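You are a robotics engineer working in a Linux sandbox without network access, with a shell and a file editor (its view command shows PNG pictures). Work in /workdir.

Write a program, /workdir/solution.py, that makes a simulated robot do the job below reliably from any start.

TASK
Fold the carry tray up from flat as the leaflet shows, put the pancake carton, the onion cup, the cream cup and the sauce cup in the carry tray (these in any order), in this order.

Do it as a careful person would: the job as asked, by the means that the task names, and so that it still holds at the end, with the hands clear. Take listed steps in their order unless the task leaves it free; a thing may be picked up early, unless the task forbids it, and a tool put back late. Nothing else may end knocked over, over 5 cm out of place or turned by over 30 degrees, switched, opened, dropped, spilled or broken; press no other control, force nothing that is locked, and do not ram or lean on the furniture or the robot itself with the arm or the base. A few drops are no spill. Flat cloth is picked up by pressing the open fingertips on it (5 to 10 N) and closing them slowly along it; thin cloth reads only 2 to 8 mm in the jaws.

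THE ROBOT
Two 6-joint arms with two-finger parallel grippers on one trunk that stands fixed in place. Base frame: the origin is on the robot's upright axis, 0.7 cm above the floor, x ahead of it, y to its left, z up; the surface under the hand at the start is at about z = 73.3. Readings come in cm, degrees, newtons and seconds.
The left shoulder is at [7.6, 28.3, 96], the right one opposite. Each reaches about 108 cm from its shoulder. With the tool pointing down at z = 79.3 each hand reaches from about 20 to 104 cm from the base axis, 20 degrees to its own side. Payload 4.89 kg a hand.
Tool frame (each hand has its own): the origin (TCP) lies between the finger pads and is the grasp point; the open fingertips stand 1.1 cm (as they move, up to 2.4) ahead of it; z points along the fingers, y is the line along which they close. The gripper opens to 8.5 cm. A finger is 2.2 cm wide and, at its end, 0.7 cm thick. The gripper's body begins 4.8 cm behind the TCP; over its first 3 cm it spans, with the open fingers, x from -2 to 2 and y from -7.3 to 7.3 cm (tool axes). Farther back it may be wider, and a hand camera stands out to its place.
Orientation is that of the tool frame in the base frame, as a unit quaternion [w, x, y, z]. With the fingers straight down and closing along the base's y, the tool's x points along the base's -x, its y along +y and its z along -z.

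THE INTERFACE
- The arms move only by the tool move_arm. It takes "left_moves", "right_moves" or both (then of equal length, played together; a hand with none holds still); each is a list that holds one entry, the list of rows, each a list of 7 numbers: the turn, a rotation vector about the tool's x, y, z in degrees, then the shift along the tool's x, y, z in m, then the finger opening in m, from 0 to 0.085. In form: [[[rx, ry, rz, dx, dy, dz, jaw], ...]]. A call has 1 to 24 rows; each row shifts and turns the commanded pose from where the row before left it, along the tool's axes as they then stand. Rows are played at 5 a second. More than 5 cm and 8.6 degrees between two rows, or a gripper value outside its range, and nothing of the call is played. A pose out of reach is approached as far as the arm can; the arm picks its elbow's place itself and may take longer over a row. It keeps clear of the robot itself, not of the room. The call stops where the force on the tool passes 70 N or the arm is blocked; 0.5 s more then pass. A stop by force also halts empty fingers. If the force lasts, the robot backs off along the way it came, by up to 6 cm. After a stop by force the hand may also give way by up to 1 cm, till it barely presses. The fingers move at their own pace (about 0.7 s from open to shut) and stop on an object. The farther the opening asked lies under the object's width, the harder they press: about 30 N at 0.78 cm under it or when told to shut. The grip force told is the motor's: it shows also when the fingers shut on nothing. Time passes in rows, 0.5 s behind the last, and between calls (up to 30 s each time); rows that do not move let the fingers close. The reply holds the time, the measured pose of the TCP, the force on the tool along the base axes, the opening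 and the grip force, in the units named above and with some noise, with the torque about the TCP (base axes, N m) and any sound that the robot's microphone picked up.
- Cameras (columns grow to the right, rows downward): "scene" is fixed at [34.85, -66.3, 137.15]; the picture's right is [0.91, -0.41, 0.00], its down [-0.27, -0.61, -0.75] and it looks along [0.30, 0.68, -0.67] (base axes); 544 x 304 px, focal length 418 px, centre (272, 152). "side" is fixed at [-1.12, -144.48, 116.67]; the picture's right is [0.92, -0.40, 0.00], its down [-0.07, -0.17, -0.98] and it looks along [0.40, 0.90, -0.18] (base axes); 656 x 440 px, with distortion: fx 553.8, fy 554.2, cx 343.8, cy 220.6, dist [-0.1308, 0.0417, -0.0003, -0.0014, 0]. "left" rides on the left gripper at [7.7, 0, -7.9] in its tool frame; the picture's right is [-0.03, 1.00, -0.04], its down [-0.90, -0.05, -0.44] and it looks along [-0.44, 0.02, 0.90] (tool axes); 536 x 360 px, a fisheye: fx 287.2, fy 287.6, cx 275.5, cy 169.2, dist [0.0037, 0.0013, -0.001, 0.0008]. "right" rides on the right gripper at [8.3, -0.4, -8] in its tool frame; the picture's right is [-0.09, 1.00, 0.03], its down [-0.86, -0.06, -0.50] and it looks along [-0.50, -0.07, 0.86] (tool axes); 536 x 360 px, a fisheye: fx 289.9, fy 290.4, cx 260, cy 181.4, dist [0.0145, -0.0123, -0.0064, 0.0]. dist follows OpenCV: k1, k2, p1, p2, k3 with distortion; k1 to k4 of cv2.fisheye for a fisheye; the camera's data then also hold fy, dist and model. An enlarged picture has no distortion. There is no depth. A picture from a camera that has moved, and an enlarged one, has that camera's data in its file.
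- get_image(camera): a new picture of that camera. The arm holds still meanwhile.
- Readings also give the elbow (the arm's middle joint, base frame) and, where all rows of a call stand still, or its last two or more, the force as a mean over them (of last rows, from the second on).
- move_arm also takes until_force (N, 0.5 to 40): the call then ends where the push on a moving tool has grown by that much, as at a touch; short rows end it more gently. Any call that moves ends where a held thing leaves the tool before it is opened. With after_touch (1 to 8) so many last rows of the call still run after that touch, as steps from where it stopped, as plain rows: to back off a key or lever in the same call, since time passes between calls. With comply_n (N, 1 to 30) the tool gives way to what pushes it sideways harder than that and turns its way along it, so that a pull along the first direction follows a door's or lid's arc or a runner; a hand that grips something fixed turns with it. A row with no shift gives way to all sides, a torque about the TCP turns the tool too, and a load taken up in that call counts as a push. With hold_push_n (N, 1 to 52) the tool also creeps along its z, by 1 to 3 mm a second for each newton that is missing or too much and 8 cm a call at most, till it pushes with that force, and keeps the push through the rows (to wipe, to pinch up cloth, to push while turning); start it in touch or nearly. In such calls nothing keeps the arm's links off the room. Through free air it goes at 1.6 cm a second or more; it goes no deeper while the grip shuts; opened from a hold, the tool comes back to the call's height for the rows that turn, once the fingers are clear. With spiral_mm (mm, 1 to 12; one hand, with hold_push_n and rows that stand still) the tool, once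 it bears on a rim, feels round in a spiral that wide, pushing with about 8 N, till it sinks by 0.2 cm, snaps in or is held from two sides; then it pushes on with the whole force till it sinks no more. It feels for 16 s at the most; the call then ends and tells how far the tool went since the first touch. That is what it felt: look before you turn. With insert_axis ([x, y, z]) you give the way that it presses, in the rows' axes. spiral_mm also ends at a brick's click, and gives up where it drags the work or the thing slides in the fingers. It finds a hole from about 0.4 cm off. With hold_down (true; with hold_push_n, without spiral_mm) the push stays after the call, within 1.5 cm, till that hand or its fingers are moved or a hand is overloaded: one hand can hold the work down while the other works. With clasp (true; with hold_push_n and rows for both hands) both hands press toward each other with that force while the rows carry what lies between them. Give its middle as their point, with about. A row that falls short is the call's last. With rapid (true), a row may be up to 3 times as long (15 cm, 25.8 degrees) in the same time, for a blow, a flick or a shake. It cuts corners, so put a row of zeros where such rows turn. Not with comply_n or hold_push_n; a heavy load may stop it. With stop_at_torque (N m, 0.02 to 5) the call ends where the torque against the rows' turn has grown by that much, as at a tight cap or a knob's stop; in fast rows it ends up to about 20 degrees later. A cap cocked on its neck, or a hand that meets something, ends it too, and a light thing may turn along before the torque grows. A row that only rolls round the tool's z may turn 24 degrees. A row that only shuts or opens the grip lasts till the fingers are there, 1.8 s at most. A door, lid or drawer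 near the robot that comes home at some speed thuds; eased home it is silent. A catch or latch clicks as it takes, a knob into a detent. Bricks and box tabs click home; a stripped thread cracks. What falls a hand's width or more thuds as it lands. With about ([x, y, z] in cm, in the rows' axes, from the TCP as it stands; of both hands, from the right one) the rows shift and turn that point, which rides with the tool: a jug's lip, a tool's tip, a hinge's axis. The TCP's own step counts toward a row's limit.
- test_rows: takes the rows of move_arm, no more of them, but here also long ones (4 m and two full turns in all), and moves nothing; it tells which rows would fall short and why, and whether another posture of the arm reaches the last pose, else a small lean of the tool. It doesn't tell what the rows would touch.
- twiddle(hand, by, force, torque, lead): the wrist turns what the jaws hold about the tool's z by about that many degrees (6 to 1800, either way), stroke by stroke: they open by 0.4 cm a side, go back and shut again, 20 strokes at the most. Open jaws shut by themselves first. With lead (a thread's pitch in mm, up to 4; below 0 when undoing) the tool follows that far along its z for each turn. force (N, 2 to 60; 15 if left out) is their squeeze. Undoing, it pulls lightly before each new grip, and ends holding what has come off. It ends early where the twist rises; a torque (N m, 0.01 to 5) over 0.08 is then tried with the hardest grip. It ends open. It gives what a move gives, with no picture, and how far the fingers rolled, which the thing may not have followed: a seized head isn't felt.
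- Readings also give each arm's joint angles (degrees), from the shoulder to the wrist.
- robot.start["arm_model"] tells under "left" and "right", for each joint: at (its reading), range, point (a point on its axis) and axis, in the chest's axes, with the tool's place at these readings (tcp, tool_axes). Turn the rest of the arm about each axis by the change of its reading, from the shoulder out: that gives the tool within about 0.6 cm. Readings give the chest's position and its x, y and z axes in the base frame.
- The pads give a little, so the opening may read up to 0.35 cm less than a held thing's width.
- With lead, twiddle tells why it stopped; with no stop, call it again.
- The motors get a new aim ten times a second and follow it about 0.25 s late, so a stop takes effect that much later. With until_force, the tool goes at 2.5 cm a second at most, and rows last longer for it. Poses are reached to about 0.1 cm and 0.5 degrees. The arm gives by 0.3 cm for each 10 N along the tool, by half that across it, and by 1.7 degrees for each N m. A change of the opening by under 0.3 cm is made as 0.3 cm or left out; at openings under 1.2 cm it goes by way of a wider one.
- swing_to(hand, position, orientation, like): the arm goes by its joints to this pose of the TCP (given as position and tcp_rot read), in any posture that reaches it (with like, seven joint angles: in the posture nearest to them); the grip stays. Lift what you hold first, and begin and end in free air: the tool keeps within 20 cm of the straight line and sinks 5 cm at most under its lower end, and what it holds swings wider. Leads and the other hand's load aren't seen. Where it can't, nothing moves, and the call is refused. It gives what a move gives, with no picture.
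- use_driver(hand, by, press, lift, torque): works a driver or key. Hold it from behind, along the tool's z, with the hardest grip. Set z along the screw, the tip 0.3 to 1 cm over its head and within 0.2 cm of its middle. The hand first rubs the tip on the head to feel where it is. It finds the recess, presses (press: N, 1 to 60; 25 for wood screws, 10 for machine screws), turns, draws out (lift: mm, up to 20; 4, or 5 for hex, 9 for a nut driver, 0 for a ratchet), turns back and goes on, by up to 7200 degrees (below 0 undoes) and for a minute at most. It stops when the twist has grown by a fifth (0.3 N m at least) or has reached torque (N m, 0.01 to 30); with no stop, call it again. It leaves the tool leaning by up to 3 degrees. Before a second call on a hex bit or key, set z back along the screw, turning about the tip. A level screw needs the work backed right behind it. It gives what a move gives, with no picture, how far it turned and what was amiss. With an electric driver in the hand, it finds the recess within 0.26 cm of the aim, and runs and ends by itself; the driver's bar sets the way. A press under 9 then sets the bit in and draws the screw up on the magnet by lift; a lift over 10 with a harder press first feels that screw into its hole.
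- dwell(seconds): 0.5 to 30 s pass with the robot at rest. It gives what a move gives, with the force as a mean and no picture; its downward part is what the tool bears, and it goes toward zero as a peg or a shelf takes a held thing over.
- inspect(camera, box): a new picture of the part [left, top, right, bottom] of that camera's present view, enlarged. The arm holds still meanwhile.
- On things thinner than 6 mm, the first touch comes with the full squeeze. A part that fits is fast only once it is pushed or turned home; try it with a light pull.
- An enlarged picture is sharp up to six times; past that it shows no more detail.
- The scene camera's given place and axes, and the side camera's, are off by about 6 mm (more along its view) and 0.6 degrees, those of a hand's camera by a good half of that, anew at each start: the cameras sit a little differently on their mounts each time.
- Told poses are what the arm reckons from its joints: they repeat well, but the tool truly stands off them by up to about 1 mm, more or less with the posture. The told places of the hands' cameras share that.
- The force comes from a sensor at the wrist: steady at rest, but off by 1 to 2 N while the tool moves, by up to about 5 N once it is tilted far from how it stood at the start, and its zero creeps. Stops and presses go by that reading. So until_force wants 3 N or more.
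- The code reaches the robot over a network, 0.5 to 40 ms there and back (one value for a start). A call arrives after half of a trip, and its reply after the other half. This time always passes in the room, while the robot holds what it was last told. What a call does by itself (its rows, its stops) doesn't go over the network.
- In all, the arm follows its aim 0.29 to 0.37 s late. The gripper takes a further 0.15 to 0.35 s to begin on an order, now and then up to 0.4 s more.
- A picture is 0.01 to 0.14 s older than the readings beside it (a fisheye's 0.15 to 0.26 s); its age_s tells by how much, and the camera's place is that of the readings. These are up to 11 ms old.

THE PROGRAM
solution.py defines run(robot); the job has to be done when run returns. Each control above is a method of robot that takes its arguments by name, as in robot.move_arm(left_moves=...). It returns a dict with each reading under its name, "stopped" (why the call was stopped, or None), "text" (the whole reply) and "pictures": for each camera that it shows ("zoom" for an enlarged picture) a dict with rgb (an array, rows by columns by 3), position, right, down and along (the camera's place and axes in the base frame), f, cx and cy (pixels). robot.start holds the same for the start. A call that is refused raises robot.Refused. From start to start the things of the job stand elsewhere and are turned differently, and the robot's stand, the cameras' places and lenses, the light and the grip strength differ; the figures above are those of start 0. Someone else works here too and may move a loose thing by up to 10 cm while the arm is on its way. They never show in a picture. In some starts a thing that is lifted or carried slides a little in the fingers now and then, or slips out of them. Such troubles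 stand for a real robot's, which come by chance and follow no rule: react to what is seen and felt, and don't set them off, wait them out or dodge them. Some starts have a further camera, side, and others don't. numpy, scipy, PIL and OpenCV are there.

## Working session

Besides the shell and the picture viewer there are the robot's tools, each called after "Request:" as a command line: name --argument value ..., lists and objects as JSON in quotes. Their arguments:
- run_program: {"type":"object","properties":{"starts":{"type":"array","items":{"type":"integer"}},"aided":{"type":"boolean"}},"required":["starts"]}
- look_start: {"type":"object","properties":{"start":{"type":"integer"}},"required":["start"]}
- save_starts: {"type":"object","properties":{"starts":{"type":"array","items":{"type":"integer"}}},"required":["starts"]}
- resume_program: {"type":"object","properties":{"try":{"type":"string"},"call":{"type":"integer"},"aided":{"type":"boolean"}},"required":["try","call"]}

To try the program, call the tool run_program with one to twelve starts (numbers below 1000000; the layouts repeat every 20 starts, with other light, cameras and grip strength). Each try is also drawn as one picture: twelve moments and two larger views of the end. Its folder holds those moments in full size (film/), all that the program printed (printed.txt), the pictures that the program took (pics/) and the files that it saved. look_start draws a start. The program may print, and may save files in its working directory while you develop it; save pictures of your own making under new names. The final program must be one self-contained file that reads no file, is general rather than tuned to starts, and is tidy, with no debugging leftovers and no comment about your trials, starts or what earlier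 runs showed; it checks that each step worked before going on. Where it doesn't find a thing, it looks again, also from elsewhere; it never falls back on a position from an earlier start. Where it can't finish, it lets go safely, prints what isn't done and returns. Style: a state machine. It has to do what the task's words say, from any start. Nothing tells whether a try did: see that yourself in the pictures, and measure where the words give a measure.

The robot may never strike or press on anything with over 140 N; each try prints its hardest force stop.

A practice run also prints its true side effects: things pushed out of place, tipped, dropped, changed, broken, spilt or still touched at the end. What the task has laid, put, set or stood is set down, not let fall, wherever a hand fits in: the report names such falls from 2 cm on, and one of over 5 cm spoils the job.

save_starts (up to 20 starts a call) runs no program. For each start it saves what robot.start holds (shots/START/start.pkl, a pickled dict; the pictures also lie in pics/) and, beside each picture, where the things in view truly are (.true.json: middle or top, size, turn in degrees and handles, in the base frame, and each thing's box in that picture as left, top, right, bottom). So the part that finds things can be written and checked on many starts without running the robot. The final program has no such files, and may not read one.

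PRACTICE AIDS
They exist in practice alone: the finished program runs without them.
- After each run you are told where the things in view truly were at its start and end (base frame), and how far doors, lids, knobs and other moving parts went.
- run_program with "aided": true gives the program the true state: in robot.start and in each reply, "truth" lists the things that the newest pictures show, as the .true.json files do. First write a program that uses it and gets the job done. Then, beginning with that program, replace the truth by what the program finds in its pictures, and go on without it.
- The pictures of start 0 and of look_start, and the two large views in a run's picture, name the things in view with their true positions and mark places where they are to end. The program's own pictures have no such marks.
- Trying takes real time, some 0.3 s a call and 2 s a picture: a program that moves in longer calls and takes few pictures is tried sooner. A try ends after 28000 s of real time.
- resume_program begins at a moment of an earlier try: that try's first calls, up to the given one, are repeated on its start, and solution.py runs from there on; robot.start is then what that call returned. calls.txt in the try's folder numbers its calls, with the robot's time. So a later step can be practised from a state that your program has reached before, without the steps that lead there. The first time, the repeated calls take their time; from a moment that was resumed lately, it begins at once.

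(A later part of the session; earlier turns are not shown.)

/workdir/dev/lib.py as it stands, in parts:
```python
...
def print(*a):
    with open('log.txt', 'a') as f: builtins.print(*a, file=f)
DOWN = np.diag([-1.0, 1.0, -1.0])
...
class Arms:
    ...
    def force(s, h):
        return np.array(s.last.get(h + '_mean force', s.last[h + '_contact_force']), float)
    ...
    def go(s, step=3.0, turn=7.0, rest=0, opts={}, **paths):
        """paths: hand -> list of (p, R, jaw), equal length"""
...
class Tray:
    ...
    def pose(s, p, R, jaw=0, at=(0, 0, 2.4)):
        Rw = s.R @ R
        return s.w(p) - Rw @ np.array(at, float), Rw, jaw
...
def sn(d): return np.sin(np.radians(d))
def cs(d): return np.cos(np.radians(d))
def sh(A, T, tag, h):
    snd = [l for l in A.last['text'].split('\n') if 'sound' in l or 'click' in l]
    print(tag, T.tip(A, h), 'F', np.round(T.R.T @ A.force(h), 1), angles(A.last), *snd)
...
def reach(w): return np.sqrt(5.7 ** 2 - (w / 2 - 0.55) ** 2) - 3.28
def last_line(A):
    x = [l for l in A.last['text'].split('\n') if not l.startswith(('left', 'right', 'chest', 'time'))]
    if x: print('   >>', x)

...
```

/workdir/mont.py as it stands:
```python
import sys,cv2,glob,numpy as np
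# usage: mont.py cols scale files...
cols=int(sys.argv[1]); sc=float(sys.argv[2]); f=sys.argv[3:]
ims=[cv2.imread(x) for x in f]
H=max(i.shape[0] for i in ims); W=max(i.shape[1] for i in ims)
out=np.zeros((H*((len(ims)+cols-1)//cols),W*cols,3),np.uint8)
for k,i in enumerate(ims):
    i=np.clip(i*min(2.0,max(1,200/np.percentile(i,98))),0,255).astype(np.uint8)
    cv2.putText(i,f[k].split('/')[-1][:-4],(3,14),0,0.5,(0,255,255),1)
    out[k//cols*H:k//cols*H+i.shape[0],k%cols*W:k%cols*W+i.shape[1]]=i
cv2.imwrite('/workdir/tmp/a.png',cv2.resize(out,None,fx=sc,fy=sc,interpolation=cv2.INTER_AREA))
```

```bash
cd /workdir && ls && cat dev/lib.py && echo ------- && cat dev/e1.py && cat lg.sh && ls runs
```

```text
dev
lg.sh
mont.py
pics
runs
shots
solution.py
start0
tmp
tools_truth.py
import time
import numpy as np
import cv2
from scipy.spatial.transform import Rotation as Rot
np.set_printoptions(precision=2, suppress=True, linewidth=200)
HANDS = ('left', 'right')
import builtins
def print(*a):
    with open('log.txt', 'a') as f: builtins.print(*a, file=f)
DOWN = np.diag([-1.0, 1.0, -1.0])
def rot(axis, deg):
    return Rot.from_euler(axis, deg, degrees=True).as_matrix()
def qmat(q):
    return Rot.from_quat([q[1], q[2], q[3], q[0]]).as_matrix()
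class Arms:
    def __init__(s, robot):
        s.robot = robot; s.last = robot.start
        s.cmd = {h: s.measured(h) for h in HANDS}
        s.jaw = {h: min(8.5, max(0, s.last[h + '_gripper_width'])) for h in HANDS}
        for h in HANDS:
            if s.jaw[h] < 0.3: s.jaw[h] = 0
    def measured(s, h):
        return np.array(s.last[h + '_position'], float), qmat(s.last[h + '_tcp_rot'])
    def force(s, h):
        return np.array(s.last.get(h + '_mean force', s.last[h + '_contact_force']), float)
    def sync(s, h):
        s.cmd[h] = s.measured(h)
    def go(s, step=3.0, turn=7.0, rest=0, opts={}, **paths):
        """paths: hand -> list of (p, R, jaw), equal length"""
        n = max(len(v) for v in paths.values())
        rows = {h: [] for h in paths}; poses = {h: [] for h in paths}
        cur = {h: s.cmd[h] for h in paths}; jaw = dict(s.jaw)
        for i in range(n):
            tg = {h: v[min(i, len(v) - 1)] for h, v in paths.items()}
            rv = {h: Rot.from_matrix(cur[h][1].T @ tg[h][1]).as_rotvec() for h in paths}
            k = max(1, *(int(np.ceil(max(np.linalg.norm(tg[h][0] - cur[h][0]) / step, np.degrees(np.linalg.norm(rv[h])) / turn) - 1e-6)) for h in paths))
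            for h in paths:
                p, R = cur[h]; d = (tg[h][0] - p) / k
                if len(tg[h]) > 2: jaw[h] = tg[h][2]
                dR = Rot.from_rotvec(rv[h] / k).as_matrix()
                for j in range(k):
                    rows[h].append([*map(float, np.degrees(rv[h] / k)), *map(float, R.T @ d / 100), jaw[h] / 100])
                    p = p + d; R = R @ dR
                    poses[h].append((p, R))
                cur[h] = (p, R)
        for h in paths:
            rows[h] += [[0, 0, 0, 0, 0, 0, jaw[h] / 100]] * rest; poses[h] += [cur[h]] * rest
        m = len(rows[h])
        for i in range(0, m, 24):
            s.last = s.robot.move_arm(**{h + '_moves': [rows[h][i:i + 24]] for h in paths}, **opts)
            for h in paths:
                s.cmd[h] = poses[h][min(m, i + 24) - 1]; s.jaw[h] = rows[h][min(m, i + 24) - 1][6] * 100
            if s.last['stopped']:
                print('STOPPED', s.last['stopped'][:90])
                for h in paths: s.sync(h)
                return False
        return True
TH = {}
def note(r):
    t = r.get('truth')
    if t is None: return
    if isinstance(t, dict): t = t['things']
    for x in t: TH[x['name']] = dict(x)
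    return {x['name']: x for x in t}
SH = {'front wall':'F','back wall':'B','left front ear':'lfe','left back ear':'lbe','right front ear':'rfe','right back ear':'rbe','left outer wall':'LO','left wall top':'LT','left inner wall':'LI','right outer wall':'RO','right wall top':'RT','right inner wall':'RI'}
def angles(r):
    t = note(r) or {}
    s = ' '.join('%s=%.0f' % (v, t['carry tray ' + k]['now']) for k, v in SH.items() if 'carry tray ' + k in t)
    if 'carry tray' in t: s += ' tray %s %s t%s' % (t['carry tray']['centre'], t['carry tray']['yaw'], t['carry tray']['tilt'])
    return s
class Tray:
    def __init__(s, c, yaw, a, b, h):
        s.c = np.array(c, float); s.R = rot('z', yaw); s.a, s.b, s.h = a, b, h
    def w(s, p): return s.c + s.R @ np.array(p, float)
    def l(s, p): return s.R.T @ (np.array(p, float) - s.c)
    def pose(s, p, R, jaw=0, at=(0, 0, 2.4)):
        Rw = s.R @ R
        return s.w(p) - Rw @ np.array(at, float), Rw, jaw
    def tip(s, A, h, at=(0, 0, 2.4)):
        p, R = A.measured(h)
        return s.l(p + R @ np.array(at, float))
def show(A, T, tag=''):
    print('%-14s t=%.0f' % (tag, A.last['time']), ' '.join('%s %s F%s' % (h[0], T.tip(A, h), np.round(T.R.T @ A.force(h), 1)) for h in HANDS), '|', angles(A.last))
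def tray_from_truth(r):
    note(r)
    c = np.array(TH['carry tray']['centre']); L, W, _ = TH['carry tray']['size']
    ax = [np.array(t['axis']) for n, t in TH.items() if 'outer' in n or 'inner' in n or 'top' in n][0]
    ax = ax * np.sign(ax[0]); yaw = np.degrees(np.arctan2(ax[1], ax[0]))
    t = [t for n, t in TH.items() if 'inner' in n][0]
    h = np.linalg.norm((np.array(t['pivot']) - c)[:2]) - L / 2 - 0.62
    return Tray([c[0], c[1], TH['carry tray']['foot_top_z'][0]], yaw, W / 2, L / 2, h)
def snap(robot, T, cams=('scene', 'side'), p=(0, 0, 3), r=20):
    for cam in cams:
        c = robot.start['pictures'].get(cam) if 'pictures' in robot.start else None
        if c is None: c = robot.get_image(camera=cam)['pictures'][cam]
        d = T.w(p) - c['position']; z = d @ c['along']
        u = c['cx'] + c['f'] * (d @ c['right']) / z; v = c['cy'] + c['f'] * (d @ c['down']) / z; k = c['f'] * r / z
        H, W = c['rgb'].shape[:2]
        robot.inspect(camera=cam, box=[max(0, int(u - k)), max(0, int(v - k * H / W)), min(W, int(u + k)), min(H, int(v + k * H / W))])
SG = {'left': 1, 'right': -1}
def sn(d): return np.sin(np.radians(d))
def cs(d): return np.cos(np.radians(d))
def sh(A, T, tag, h):
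    snd = [l for l in A.last['text'].split('\n') if 'sound' in l or 'click' in l]
    print(tag, T.tip(A, h), 'F', np.round(T.R.T @ A.force(h), 1), angles(A.last), *snd)
def hold(A, T, h, x, y, N=42, tilt=25, brace=(0,0), turn=False):
    R = rot('x', -SG[h] * tilt) @ DOWN; at = (0, 0.7 * SG[h], 2.4)
    if turn: R = rot('x', -SG[h] * tilt) @ rot('z', -90 * SG[h]) @ DOWN; at = (1.1, 0, 2.4)
    A.go(**{h: [T.pose([x, y, 12], R, 0, at), T.pose([x, y, 1], R, 0, at)]})
    A.go(**{h: [T.pose([x, y, -1], R, 0, at)]}, step=0.3, opts=dict(until_force=5))
    ax = A.cmd[h][1].T @ [0, 0, -1.]
    A.go(**{h: [A.cmd[h]]}, rest=10, opts=dict(hold_push_n=N, hold_down=True, insert_axis=list(map(float, ax)))); sh(A, T, 'hold', h)
    err = A.force(h) + T.R @ [*brace, 0]; err[2] = 0; p, R = A.cmd[h]
    A.go(**{h: [(p + err / 30, R)]}, rest=6, opts=dict(hold_push_n=N, hold_down=True, insert_axis=list(map(float, ax)))); sh(A, T, 'hold', h)
def unhold(A, T, h, y=14):
    A.sync(h); p, R = A.cmd[h]
    A.go(**{h: [(p + [0, 0, 3], R)]}, step=0.5, rest=2); sh(A, T, 'unhold', h); A.sync(h)
    A.go(**{h: [(p + [0, 0, 10], R), T.pose([0, SG[h] * y, 12], DOWN)]})
def long_wall(A, T, h, s, y0=0, y1=-6, dw=(10,), top=150):
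    """s=+1 back, -1 front"""
    R = DOWN; at = (1.1 * s, 0, 2.4); c = 0.65
    P = lambda u, z, y=y0: T.pose([s * (T.a + u), y, z], R, 0, at)
    A.go(**{h: [P(T.h + 0.8, 9), P(T.h + 0.8, 0.6)]})
    A.go(**{h: [P(T.h + 0.8, -0.15), P(T.h - c, -0.15)]}, step=0.25, rest=3); sh(A, T, 'push', h)
    A.go(**{h: [P((T.h - c) * cs(t), (T.h - c) * sn(t)) for t in range(3, 61, 3)]}, rest=3); sh(A, T, 'lift', h)
    A.go(**{h: [P(T.h + 0.8, 4), P(T.h + 0.8, 0.6, y1)]}, step=1, rest=3); sh(A, T, 'rel', h)
    path = [P(T.h * cs(t) + 0.15, T.h * sn(t) - np.interp(t, [30, 90], [1.9, 1.0]), y1) for t in range(30, 91, 10)]
    r = T.h - 1.15
    path += [P(r * cs(t) + 0.15 * sn(t), 0.15 + r * sn(t) - 0.15 * cs(t), y1) for t in np.linspace(98, top + 4, 8)]
    A.go(**{h: path}, step=1, rest=3); sh(A, T, 'fold', h)
    for k, d in enumerate(dw):
        if k: A.go(**{h: path[5:]}, step=1, rest=1)
        A.last = A.robot.dwell(seconds=d)
        A.go(**{h: [P(2.5, 4, y1)]}, step=1, rest=3); sh(A, T, 'rel after %d' % d, h)
    A.go(**{h: [P(3, 9, y1)]}, step=1, rest=3)
def ear(A, T, h, s, w=88, top=135, dw=(10,)):
    e = SG[h]; R = DOWN
    zt = 1.6; x0 = T.a + 3.2 * cs(w) / sn(w); y0 = T.b - 0.35
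    def P(t, z=zt, r=4.0):
        d = np.array([-s * sn(t), e * cs(t)]); n = np.array([s * cs(t), e * sn(t)])
        p = np.array([s * x0, e * y0]) + r * d + n * (0.15 + 1.1 * abs(n[0]) + 0.9 * abs(n[1]))
        return T.pose([p[0], p[1], z], R)
    A.go(**{h: [P(-20, 9), P(-20)]})
    A.go(**{h: [P(t) for t in range(0, 46, 15)]}, rest=3); sh(A, T, 'ear 45', h)
    for d in dw:
        A.go(**{h: [P(t) for t in np.linspace(60, top, 7)]}, rest=3); sh(A, T, 'ear %d' % top, h)
        A.last = A.robot.dwell(seconds=d)
        A.go(**{h: [P(t) for t in range(top - 15, 59, -15)]}, rest=3); sh(A, T, 'rel after %d' % d, h)
    A.go(**{h: [P(60, 9)]})
def end_lift(A, T, h):
    e = SG[h]; R = rot('z', -90 * e) @ DOWN; at = (-1.1, 0, 2.4); c = 0.55; L = 2 * T.h + 0.55
    P = lambda u, z: T.pose([0, e * (T.b + u), z], R, 0, at)
    A.go(**{h: [P(L + 0.8, 8), P(L + 0.8, 0.6)]})
    A.go(**{h: [P(L + 0.8, -0.15), P(L - c, -0.15)]}, step=0.25, rest=3); sh(A, T, 'push', h)
    r = lambda t: L - c - np.interp(t, [5, 25], [0, 0.25])
    for t0, t1 in [(2, 20), (22, 56)]:
        A.go(**{h: [P(r(t) * cs(t), r(t) * sn(t)) for t in range(t0, t1 + 1, 2)]}, rest=3); sh(A, T, 'lift', h)
    A.go(**{h: [P(L + 0.8, 8), P(L + 0.8, 0.6)]}, step=1, rest=3); sh(A, T, 'rel', h)
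    if TH['carry tray %s outer wall' % h]['now'] < 4:
        c = 0.3
        A.go(**{h: [P(L + 0.8, -0.15), P(L - c, -0.15)]}, step=0.25, rest=3); sh(A, T, 'push2', h)
        for t0, t1 in [(2, 20), (22, 40), (42, 56)]:
            A.go(**{h: [P(r(t) * cs(t), r(t) * sn(t)) for t in range(t0, t1 + 1, 2)]}, rest=3); sh(A, T, 'lift2', h)
        A.go(**{h: [P(L + 0.8, 8), P(L + 0.8, 0.6)]}, step=1, rest=3); sh(A, T, 'rel', h)
    for t0, t1 in [(15, 70), (75, 90), (95, 100)]:
        A.go(**{h: [P(L * cs(t) + 0.15, L * sn(t) - np.interp(t, [25, 90], [2.2, 1.3])) for t in range(t0, t1 + 1, 5)]}, rest=3); sh(A, T, 'raise %d' % t1, h)
def reach(w): return np.sqrt(5.7 ** 2 - (w / 2 - 0.55) ** 2) - 3.28
def last_line(A):
    x = [l for l in A.last['text'].split('\n') if not l.startswith(('left', 'right', 'chest', 'time'))]
    if x: print('   >>', x)

def precrease(A, T, h, top=105):
    e = SG[h]; R = rot('z', -90 * e) @ DOWN; at = (-1.1, 0, 2.4); c = 0.6; u0 = T.h + 0.62; H = T.h - 0.2
    P = lambda u, z: T.pose([0, e * (T.b + u0 + u), z], R, 0, at)
    A.go(**{h: [P(H + 0.9, 8), P(H + 0.9, 0.6)]})
    A.go(**{h: [P(H + 0.9, -0.15), P(H - 0.5, -0.15)]}, step=0.25, rest=3); sh(A, T, 'push', h)
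    for t0, t1 in [(3, 12), (15, 24), (27, 39), (42, 60)]:
        A.go(**{h: [P((H - 0.5) * cs(t), (H - 0.4) * sn(t)) for t in range(t0, t1 + 1, 3)]}, rest=3); sh(A, T, 'lift', h)
    A.go(**{h: [P(H + 0.8, 4), P(H + 0.8, 0.6)]}, step=1, rest=3); sh(A, T, 'rel', h)
    for ts in [(20, 30, 40, 50, 60), (70, 80, 90)]:
        A.go(**{h: [P(H * cs(t) + 0.15, H * sn(t) - np.interp(t, [55, 90], [0.8, 1.1])) for t in ts]}, step=0.6, rest=3); sh(A, T, 'fold', h)
    r = lambda t: H - 1.25 - (t - 90) * 0.015
    A.go(**{h: [P(r(t) * cs(t) + 0.15 * sn(t), 0.15 + r(t) * sn(t) - 0.15 * cs(t)) for t in np.linspace(95, top + 4, 4)]}, rest=20); sh(A, T, 'fold', h)
    A.go(**{h: [P(H + 0.5, 3.5), P(H + 0.5, 0.3)]}, step=1, rest=3); sh(A, T, 'rel', h)
-------
def run(robot):
    A = Arms(robot); T = Tray([52.6, 0.1, 74.3], -1, 7.8, 9.3, 4.98)
    h='right'; e=-1
    unhold(A, T, 'left', 9); hold(A, T, 'left', 0, 6.5, N=40, tilt=20, brace=(0,-3))
    T.c[:2] = TH['carry tray']['centre'][:2]
    precrease(A, T, h)
    p,R=A.cmd[h]; A.go(right=[(p+[0,0,8],R)])
    H = T.h - 0.2
    def chain(ro, rt, ri, r):
        u = T.h*cs(ro) + 0.62*cs(ro+rt) + r*cs(ro+rt+ri); z = 0.15 + T.h*sn(ro) + 0.62*sn(ro+rt) + r*sn(ro+rt+ri)
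        return u, z
    def G(ro, rt, ri, jaw):
        u, z = chain(ro, rt, ri, H - 1.8)
        return T.pose([0, e*(T.b+u), z], rot('x', e*(ro+rt+ri-90)) @ DOWN, jaw)
    g = G(0, 3, 67, 5)
    A.go(right=[(g[0]+[0,0,5], g[1], 5), g], rest=2); sh(A, T, 'around', h)
    A.go(right=[G(0, 3, 67, 0)], rest=2); sh(A, T, 'grip', h); print(A.last['right_gripper_width'])
    for ro, ri in [(20,62),(40,58),(60,52)]:
        A.go(right=[G(ro-10, 0, ri+2, 0), G(ro, 0, ri, 0)], step=0.6, rest=2); sh(A, T, 'up', h)
    p,R=A.cmd[h]; A.go(right=[(p,R,8.5)], rest=2); sh(A, T, 'open', h)
    A.go(right=[T.pose([0,-17,11],DOWN,8.5)], step=1, rest=2); sh(A, T, 'rel', h)
    snap(robot, T, p=(0, -10, 4), r=13)
#!/bin/bash
d=${1:-$(ls -d /workdir/runs/* | tail -1)}; echo $d
cat $d/log.txt | sed -E 's/ (L[OTI]|R[OTI]|[lr][fb]e|F|B)=-?0\b//g; s/\[ +/[/g; s/  +/ /g'
tail -n 8 $d/printed.txt
002_start14
003_start6
004_start6
005_start6
006_start6
007_start6
008_start6
009_start6
010_start6
011_start6
012_start6
013_start6
014_start6
015_start6
016_start6
```

```bash
cd /workdir && cat runs/016_start6/calls.txt | cut -c1-160 | tail -30; ./lg.sh | tail -50
```

```text
39 129.7 s move_arm
40 131.9 s move_arm
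41 134.0 s move_arm
42 136.1 s move_arm
43 137.8 s move_arm
44 140.7 s move_arm
45 142.7 s move_arm
46 146.6 s move_arm
47 149.7 s move_arm
48 151.7 s move_arm
49 153.8 s move_arm
50 156.0 s move_arm
51 158.7 s move_arm
52 161.5 s move_arm
53 164.8 s move_arm
54 167.3 s move_arm
55 172.7 s move_arm
56 176.2 s move_arm
57 177.4 s move_arm
58 181.7 s move_arm
59 183.8 s move_arm
60 185.8 s move_arm
61 188.1 s move_arm
62 190.3 s move_arm
63 193.0 s move_arm
64 195.7 s move_arm
65 195.7 s get_image
66 195.8 s inspect
67 195.8 s get_image
68 195.9 s inspect
/workdir/runs/016_start6
unhold [2.68 2.2 1.44] F [-1.3 -0.6 -0.2] F=84 B=84 lbe=-12 rfe=84 rbe=82 tray [52.4, 0.1, 74.4] -90.0 t0
STOPPED stopped in row 6 (left hand): the force on the tool changed by as much as was asked; the c
hold [0.06 5.83 0.21] F [-8. 2.6 34.3] F=84 B=84 lfe=-13 lbe=-12 rbe=82 tray [52.4, 0.1, 74.4] -90.0 t0
hold [0.06 5.82 0.22] F [-1. 2.6 39.1] F=84 B=84 lfe=-13 lbe=-12 rbe=82 tray [52.4, 0.1, 74.4] -90.0 t0
push [0.02 -20.79 0. ] F [-0.1 -15.6 4.8] F=84 B=84 lfe=-13 lbe=-12 tray [52.4, 0.1, 74.4] -90.0 t0
lift [0. -20.71 0.89] F [1.3 -13.6 -0.1] F=84 B=84 lfe=-13 lbe=-12 RO=2 RT=3 RI=3 tray [52.4, 0.1, 74.4] -91.0 t0
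lift [0.03 -20.46 1.8 ] F [1.4 -15.3 1.8] F=84 B=84 lfe=-13 lbe=-12 RT=10 RI=10 tray [52.4, 0.1, 74.4] -91.0 t0
lift [0.01 -19.89 2.99] F [-0.7 -15.9 6.4] F=84 B=84 lfe=-13 lbe=-12 RT=15 RI=22 tray [52.4, 0.1, 74.4] -91.0 t0
lift [0. -18.48 4.21] F [-1.4 -10.9 11.4] F=84 B=84 lfe=-13 lbe=-12 rbe=82 RT=8 RI=52 tray [52.4, 0.1, 74.4] -91.0 t0
rel [-0.01 -21.65 0.57] F [0.1 -0.1 -0.3] F=84 B=84 lfe=-13 lbe=-12 RI=23 tray [52.4, 0.1, 74.4] -91.0 t0
fold [-0.01 -18.69 3.39] F [0.2 -4.3 1.8] F=84 B=84 lbe=-12 rfe=84 rbe=82 RT=9 RI=48 tray [52.4, 0.1, 74.4] -91.0 t0
fold [-0.05 -16.23 3.65] F [0.9 -2.7 0.6] F=84 B=84 lbe=-12 rfe=84 rbe=82 RO=6 RT=12 RI=72 tray [52.4, 0.1, 74.4] -91.0 t0
fold [-0.05 -15.21 3.28] F [-1.8 -3.6 0.9] F=84 B=84 lbe=-12 rfe=84 rbe=82 RO=3 RT=11 RI=95 tray [52.4, 0.1, 74.4] -91.0 t0
rel [-0.08 -21.29 0.22] F [0.1 0.4 -0.5] F=84 B=84 lfe=-13 lbe=-12 RO=1 RT=1 RI=53 tray [52.4, 0.1, 74.4] -91.0 t0
around [-0.02 -15.9 2.95] F [1.2 0.4 -0.3] F=84 B=84 lbe=-12 rfe=84 rbe=82 RO=1 RT=1 RI=53 tray [52.4, 0.1, 74.4] -91.0 t0
grip [-0.02 -15.91 2.95] F [0.8 0.2 0.2] F=84 B=84 lbe=-12 rfe=84 rbe=82 RO=1 RT=3 RI=65 tray [52.4, 0.1, 74.4] -91.0 t0
0.32
up [-0.03 -15. 4.9 ] F [-0.1 0.9 -3.4] F=84 B=84 lbe=-12 rfe=84 rbe=82 RO=20 RT=3 RI=59 tray [52.4, 0.1, 74.4] -91.0 t0
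up [-0.05 -13.19 6.61] F [-1.5 -1. -2.7] F=84 B=84 lbe=-12 rfe=84 rbe=82 RO=40 RT=3 RI=54 tray [52.4, 0.1, 74.4] -91.0 t0
up [-0.05 -11.05 7.65] F [-2.9 -0.9 -3.2] F=84 B=83 lbe=-12 rfe=85 rbe=84 RO=60 RT=2 RI=49 tray [52.4, 0.1, 74.4] -90.0 t0
open [-0.03 -11.02 7.61] F [-1.2 -0.3 -1. ] F=84 B=83 lbe=-12 rfe=84 rbe=82 RO=28 RT=1 RI=53 tray [52.4, 0.1, 74.4] -90.0 t0
rel [0.01 -17.04 10.95] F [-0.3 0.6 -0.7] F=84 B=83 lfe=-13 lbe=-12 RO=28 RT=1 RI=53 tray [52.4, 0.1, 74.4] -90.0 t0
```

```bash
cd /workdir && ls runs/016_start6 runs/016_start6/pics | tail -30; python3 mont.py 2 1.0 $(ls runs/016_start6/pics/*zoom*.png | tail -2)
```

```text
runs/016_start6:
calls.txt
film
film.png
log.txt
pics
printed.txt
solution.py

runs/016_start6/pics:
090_scene.json
090_scene.png
091_zoom.json
091_zoom.png
092_side.json
092_side.png
093_zoom.json
093_zoom.png
```

View /workdir/tmp/a.png

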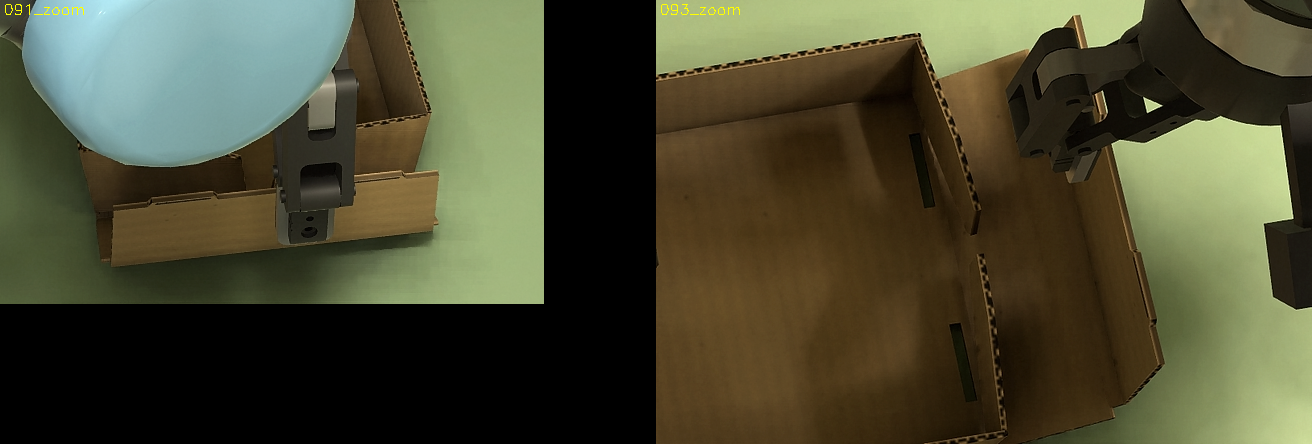

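```bash
cd /workdir && for r in 013 014 015; do echo == $r; sed -n '/^def run/,$p' runs/${r}_start6/solution.py; ./lg.sh runs/${r}_start6 | cut -c1-170 | tail -22; done
```

```text
== 013
def run(robot):
    A = Arms(robot); T = Tray([52.6, 0.1, 74.3], -1, 7.8, 9.3, 4.98)
    h='right'; e=-1
    R0 = rot('z', -90 * e) @ DOWN
    def P(t):
        rt = min(t - 12, 92)
        r = np.interp(t, [55, 89.9, 90, 130], [3.9, 5.3, 3.1, 3.9])
        v = 0.65 * sn(rt) + r * sn(t) - 0.15 * cs(t); z = T.h + 0.15 + 0.65 * cs(rt) + r * cs(t) + 0.15 * sn(t)
        z += np.interp(t, [155, 165, 180], [0, 0.5, 1.0])
        at = (-1.1 if t < 90 else 1.1, 0, 2.4)
        return T.pose([0, e * (T.b - v), z], rot('x', e * np.interp(t, [120, 150], [0, 6])) @ R0, 0, at)
    A.go(right=[P(t) for t in range(30,151,10)], step=0.5)
    for t in [155, 160, 165, 170, 175, 180, 184, 188, 192]:
        ok=A.go(right=[P(t)], step=0.2, rest=3); sh(A, T, 'roll %d' % t, h); print('      L', A.force('left'))
        if np.linalg.norm(A.force(h))>35 or not ok: break
        if t in (170,): robot.inspect(camera='left', box=[60,80,180,200])
        x=A.last['text'].split('\n')[-1]
        if not x.startswith('chest'): print(x)
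    robot.inspect(camera='left', box=[60,80,180,200])
    A.go(right=[P(150)], step=0.6, rest=3); sh(A, T, 'rel', h)
    robot.inspect(camera='left', box=[60,80,180,200])
runs/013_start6
roll 155 [0.07 -5.61 1.66] F [0.2 3.4 1.6] F=86 B=86 lbe=-12 rfe=90 rbe=90 RO=90 RT=99 RI=52 tray [52.6, 0.1, 74.4] -91.0 t0
 L [0.18 0.84 41.68]
roll 160 [0.04 -5.91 1.58] F [0.4 3.9 -0.9] F=86 B=86 lbe=-12 rfe=90 rbe=90 RO=90 RT=98 RI=57 tray [52.6, 0.1, 74.4] -91.0 t0
 L [0.08 0.79 41.73]
roll 165 [0.01 -6.24 1.77] F [-0.1 4.9 -1. ] F=86 B=86 lbe=-12 rfe=90 rbe=90 RO=89 RT=98 RI=61 tray [52.6, 0.1, 74.4] -91.0 t0
 L [0.08 0.72 41.74]
roll 170 [0.02 -6.27 1.78] F [-2.3 11.8 -1.5] F=86 B=86 lbe=-12 rfe=90 rbe=90 RO=89 RT=98 RI=61 tray [52.6, 0.1, 74.4] -91.0 t0
 L [0.18 0.31 41.69]
roll 175 [0.05 -6.45 1.94] F [-0.7 17.7 -2.6] F=86 B=86 lbe=-12 rfe=90 rbe=90 RO=89 RT=97 RI=62 tray [52.6, 0.0, 74.4] -90.0 t0
 L [0.25 -1.85 41.7 ]
STOPPED stopped in row 3 (left hand): the force on the tool passed its limit at 70 N (the readings
roll 180 [0.16 -6.51 2.14] F [-0. 1.6 1.8] F=86 B=86 lbe=-12 rfe=90 rbe=90 LO=1 RO=89 RT=96 RI=59 tray [52.7, -0.3, 74.4] -90.0 t0
 L [-2.4 -0.5 5.9]
rel [-0.05 -5.39 1.63] F [-0.2 1.1 0.7] F=86 B=86 lbe=-12 rfe=90 rbe=90 LO=1 RO=88 RT=93 RI=52 tray [52.7, -0.3, 74.4] -90.0 t0
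== 014
def run(robot):
    A = Arms(robot); T = Tray([52.6, 0.1, 74.3], -1, 7.8, 9.3, 4.98)
    h='right'; e=-1; L = 2*T.h+0.45
    A.go(right=[T.pose([0,-21,9],A.cmd[h][1]), T.pose([0,-24,10],DOWN,5.5)], step=2)
    unhold(A, T, 'left', 6); hold(A, T, 'left', 0, 6.5, N=20, brace=(0,0))
    def Q(v, z, w, jaw=None):
        return T.pose([0, e * (T.b - v), z], DOWN, w if jaw is None else jaw, (0, -e * w / 2, reach(w)))
    W = 5.5
    A.go(right=[Q(-L*cs(40)-1.6, 9, W)] + [Q(-L*cs(t)-1.55, L*sn(t)-1.5, W) for t in range(40,101,6)], rest=3); sh(A, T, 'raise', h); print(A.last['right_gripper_width'])
    def P(t):
        rt = min(t - 12, 92); r = 3.8
        v = 0.65 * sn(rt) + r * sn(t) - 0.15 * cs(t); z = T.h + 0.15 + 0.65 * cs(rt) + r * cs(t) + 0.15 * sn(t)
        return v - np.interp(t, [70, 100], [0.7, 0]), z
    for ts in [(40,50,60),(70,80,90),(100,110,120),(130,140,150,155)]:
        A.go(right=[Q(*P(t), W) for t in ts], step=0.5, rest=3); sh(A, T, 'roll %d' % ts[-1], h)
    v, z = P(155)
    A.go(right=[Q(v, z, w) for w in np.linspace(W, v + 0.3, 8)[1:]], rest=4); sh(A, T, 'straddle', h); print(A.last['right_gripper_width'])
    robot.get_image(camera='right')
    for w in [1.9, 1.55, 1.2, 0.8]:
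        ok = A.go(right=[Q(max(w, 1.0) - 0.15, z + 0.3, max(w, 1.0), w)], rest=6); sh(A, T, 'pinch %.1f' % w, h); print('   ', A.last['right_gripper_width'], A.last['right_grip_force'], A.force('left')); last_line(A)
        if not ok: break
    robot.get_image(camera='right')
    A.go(right=[Q(2.3, z, 4)], rest=6); sh(A, T, 'open', h); last_line(A)
    robot.get_image(camera='right')
runs/014_start6
unhold [2.67 2.21 1.42] F [-0.7 -0.5 -0.2] F=84 B=83 lbe=-12 rfe=84 rbe=82 RO=44 RT=8 RI=1 tray [52.4, 0.1, 74.4] -91.0 t0
STOPPED stopped in row 6 (left hand): the force on the tool changed by as much as was asked; the c
hold [0.05 5.87 0.27] F [-5.1 0.9 18.1] F=84 B=83 lfe=-13 lbe=-12 rbe=82 RO=44 RT=8 RI=1 tray [52.4, 0.1, 74.4] -91.0 t0
hold [0.05 5.87 0.27] F [-2.9 0.2 19.8] F=84 B=83 lfe=-13 lbe=-12 rbe=82 RO=44 RT=8 RI=1 tray [52.4, 0.1, 74.4] -91.0 t0
raise [0.11 -11.76 8.5 ] F [-0.1 -1.4 -0.3] B=82 lfe=-13 lbe=-12 rfe=90 rbe=90 RO=90 RT=14 RI=6 tray [52.4, 0.1, 74.4] -91.0 t0
5.5
roll 60 [0.12 -9. 7.39] F [-1.1 -1.4 2.2] B=82 lfe=-13 lbe=-12 rfe=99 rbe=97 RO=91 RT=38 RI=13 tray [52.4, 0.1, 74.4] -91.0 t0
roll 90 [0.12 -7.77 5.29] F [-0.6 -0.7 2.6] B=82 lfe=-13 lbe=-12 rfe=99 rbe=97 RO=91 RT=69 RI=12 tray [52.4, 0.1, 74.4] -91.0 t0
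roll 120 [0.12 -7.92 3.25] F [-0.2 0.6 3.6] B=86 lfe=-13 lbe=-12 rfe=92 rbe=92 RO=91 RT=98 RI=12 tray [52.4, 0.1, 74.4] -91.0 t0
roll 155 [0.14 -9.48 1.56] F [0.3 2.2 3.5] B=87 lfe=-13 lbe=-12 rfe=90 rbe=90 RO=90 RT=99 RI=47 tray [52.4, 0.1, 74.4] -91.0 t0
straddle [0.16 -8.13 1.98] F [-0.4 0.5 2.5] B=87 lfe=-13 lbe=-12 rfe=90 rbe=90 RO=90 RT=98 RI=49 tray [52.4, 0.1, 74.4] -91.0 t0
2.75
pinch 1.9 [0.12 -8.41 2.09] F [2.2 -0.9 -4.3] B=87 lfe=-13 lbe=-12 rfe=90 rbe=90 RO=90 RT=98 RI=59 tray [52.4, 0.1, 74.5] -91.0 t0
 2.18 7.6 [-2.86 0.46 20.51]
pinch 1.6 [0.09 -8.54 2.08] F [1.8 1.9 -3.5] B=87 lfe=-13 lbe=-12 rfe=90 rbe=90 RO=89 RT=98 RI=62 tray [52.4, 0.1, 74.5] -91.0 t0
 2.08 12.1 [-2.88 0.4 20.41]
pinch 1.2 [0.11 -8.58 2.11] F [0.4 6.1 -4.1] B=87 lfe=-13 lbe=-12 rfe=90 rbe=90 RO=89 RT=95 RI=65 tray [52.4, 0.0, 74.5] -91.0 t0
 1.98 21.3 [-2.51 -0.58 20.26]
pinch 0.8 [0.13 -8.63 2.09] F [0.6 5.9 -3.8] B=87 lfe=-13 lbe=-12 rfe=90 rbe=90 RO=89 RT=94 RI=67 tray [52.4, 0.0, 74.5] -91.0 t0
 1.98 20.7 [-2.22 -1.49 20.22]
open [0.11 -8.83 1.73] F [0.5 1.3 1.6] B=87 lfe=-13 lbe=-12 rfe=90 rbe=90 RO=88 RT=94 RI=55 tray [52.4, 0.0, 74.4] -91.0 t0
== 015
def run(robot):
    A = Arms(robot); T = Tray([52.4, 0.05, 74.3], -1, 7.8, 9.3, 4.98)
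    h='right'; e=-1; L = 2*T.h+0.45
    def Q(v, z, w, jaw=None):
        return T.pose([0, e * (T.b - v), z], DOWN, w if jaw is None else jaw, (0, -e * w / 2, reach(w)))
    A.go(right=[Q(2.2, 1.75, 2.35, 1.9)], rest=6); sh(A, T, 'pinch', h)
    unhold(A, T, 'left', 9); hold(A, T, 'left', 0, 6.5, N=48, tilt=12, brace=(0,-8), turn=True)
    A.go(right=[Q(2.3, 1.7, 4)], rest=6)
    A.go(right=[Q(2.65, 0.95, 4)], step=0.3, rest=3); sh(A, T, 'low', h)
    for v, z in [(2.3,1.0),(2.0,1.15),(1.7,1.3),(1.4,1.45),(1.1,1.55),(0.8,1.6),(0.5,1.6),(0.3,1.2)]:
        ok = A.go(right=[Q(v, z, 4)], step=0.2, rest=4); sh(A, T, 'v %.1f' % v, h); print('   ', A.last['right_gripper_width'], A.last['right_grip_force'], A.force('left')); last_line(A)
        if not ok or np.linalg.norm(A.force(h))>45: break
    robot.get_image(camera='right')
    A.go(right=[Q(2.3, 1.6, 4)], step=0.3, rest=6); sh(A, T, 'open', h); last_line(A)
    robot.get_image(camera='right')
    robot.get_image(camera='left')
runs/015_start6
pinch [0.06 -8.46 1.7 ] F [1.5 -2. 0.1] B=87 lfe=-13 lbe=-12 rfe=90 rbe=90 RO=89 RT=96 RI=63 tray [52.4, 0.0, 74.4] -91.0 t0
unhold [0.19 5.92 2.46] F [-0.8 -0.3 -0.4] B=87 lfe=-13 lbe=-12 rfe=90 rbe=90 RO=89 RT=96 RI=64 tray [52.4, 0.1, 74.4] -91.0 t0
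STOPPED stopped in row 5 (left hand): the force on the tool changed by as much as was asked; the c
hold [0.03 5.34 0.38] F [-10. 2.9 40.3] F=87 B=87 lbe=-12 rfe=90 rbe=90 RO=89 RT=95 RI=65 tray [52.5, 0.1, 74.4] -91.0 t0
hold [0.03 5.34 0.38] F [-6.5 5. 47.3] F=87 B=87 lbe=-12 rfe=90 rbe=90 RO=89 RT=95 RI=65 tray [52.5, 0.1, 74.4] -91.0 t0
low [0.05 -8.68 0.8 ] F [0.2 0.9 1.5] F=87 B=87 lbe=-12 rfe=90 rbe=90 RO=89 RT=98 RI=58 tray [52.5, 0.1, 74.4] -91.0 t0
v 2.3 [0.04 -8.97 0.83] F [0.1 3.9 -1. ] F=87 B=87 lbe=-12 rfe=90 rbe=90 RO=89 RT=98 RI=61 tray [52.5, 0.1, 74.4] -91.0 t0
 4.06 1.6 [-5.75 4.72 45.88]
v 2.0 [0.01 -9.12 0.96] F [0.7 9.2 -2.7] F=87 B=87 lbe=-12 rfe=90 rbe=90 RO=89 RT=97 RI=62 tray [52.5, 0.1, 74.4] -91.0 t0
 4.16 3.7 [-5.74 4.42 45.87]
v 1.7 [0. -9.26 1.02] F [1.1 12.3 -3.9] F=87 B=87 lbe=-12 rfe=90 rbe=90 RO=89 RT=95 RI=64 tray [52.5, 0.1, 74.4] -91.0 t0
 4.22 5.3 [-5.72 4.09 45.84]
STOPPED stopped in row 3 (left hand): the force on the tool passed its limit at 70 N (the readings
v 1.4 [0.09 -9.42 1.21] F [0.1 1.6 1.5] F=87 B=87 lfe=-13 rfe=90 rbe=90 RO=89 RT=95 RI=65 tray [52.5, -0.1, 74.4] -91.0 t0
 4.03 1.3 [-1.3 -2.3 4.4]
 >> ['stops so far: 1, the hardest at 70 N', 'stopped in row 3 (left hand): the force on the tool passed its limit at 70 N (the readings are from after the stop); the com
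open [-0.04 -8.91 1.37] F [1.3 0.9 1.1] F=87 B=87 lfe=-13 rfe=90 rbe=90 RO=88 RT=96 RI=56 tray [52.5, -0.1, 74.4] -91.0 t0
 >> ['stops so far: 1, the hardest at 70 N']
```

```bash
cd /workdir && cat > dev/e1.py <<'EOF'
def run(robot):
    A = Arms(robot); T = Tray([52.4, 0.1, 74.3], -0.5, 7.8, 9.3, 4.98)
    h='right'; e=-1
    def Q(v, z, w, jaw=None):
        return T.pose([0, e * (T.b - v), z], DOWN, w if jaw is None else jaw, (0, -e * w / 2, reach(w)))
    W = 5.5
    A.go(right=[Q(-8.5, 10, W), Q(-8.5, 2.5, W), Q(-5, 3, W), Q(-1.4, 3.7, W)], step=1, rest=3); sh(A, T, 'raise', h)
    def P(t):
        rt = np.clip(t - 90, 8, 90); r = 3.8
        v = 0.65 * sn(rt) + r * sn(t) - 0.15 * cs(t); z = T.h + 0.15 + 0.65 * cs(rt) + r * cs(t) + 0.15 * sn(t)
        return v - np.interp(t, [70, 100], [0.7, 0]), z
    A.go(right=[Q(-1.2, 6.2, W), Q(*P(55), W)], step=0.6, rest=3); sh(A, T, 'over', h)
    for ts in [(60,70),(80,90),(100,110),(120,130),(140,150),(155,160)]:
        A.go(right=[Q(*P(t), W) for t in ts], step=0.5, rest=3); sh(A, T, 'roll %d' % ts[-1], h)
    v, z = P(160)
    A.go(right=[Q(v, z, w) for w in np.linspace(W, v + 0.3, 8)[1:]], rest=4); sh(A, T, 'straddle', h); print(A.last['right_gripper_width'])
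    for w in [1.55, 1.2, 0.9, 0.6]:
        ok = A.go(right=[Q(max(w, 0.95) - 0.15, z + 0.3, max(w, 0.95), w)], rest=6); sh(A, T, 'pinch %.1f' % w, h); print('   ', A.last['right_gripper_width'], A.last['right_grip_force'], A.force('left')); last_line(A)
        if not ok: break
    robot.get_image(camera='right')
    A.go(right=[Q(2.3, z, 4)], rest=6); sh(A, T, 'open', h); last_line(A)
    robot.get_image(camera='right')
EOF
cat dev/lib.py dev/e1.py > solution.py
```

```text
(no output)
```

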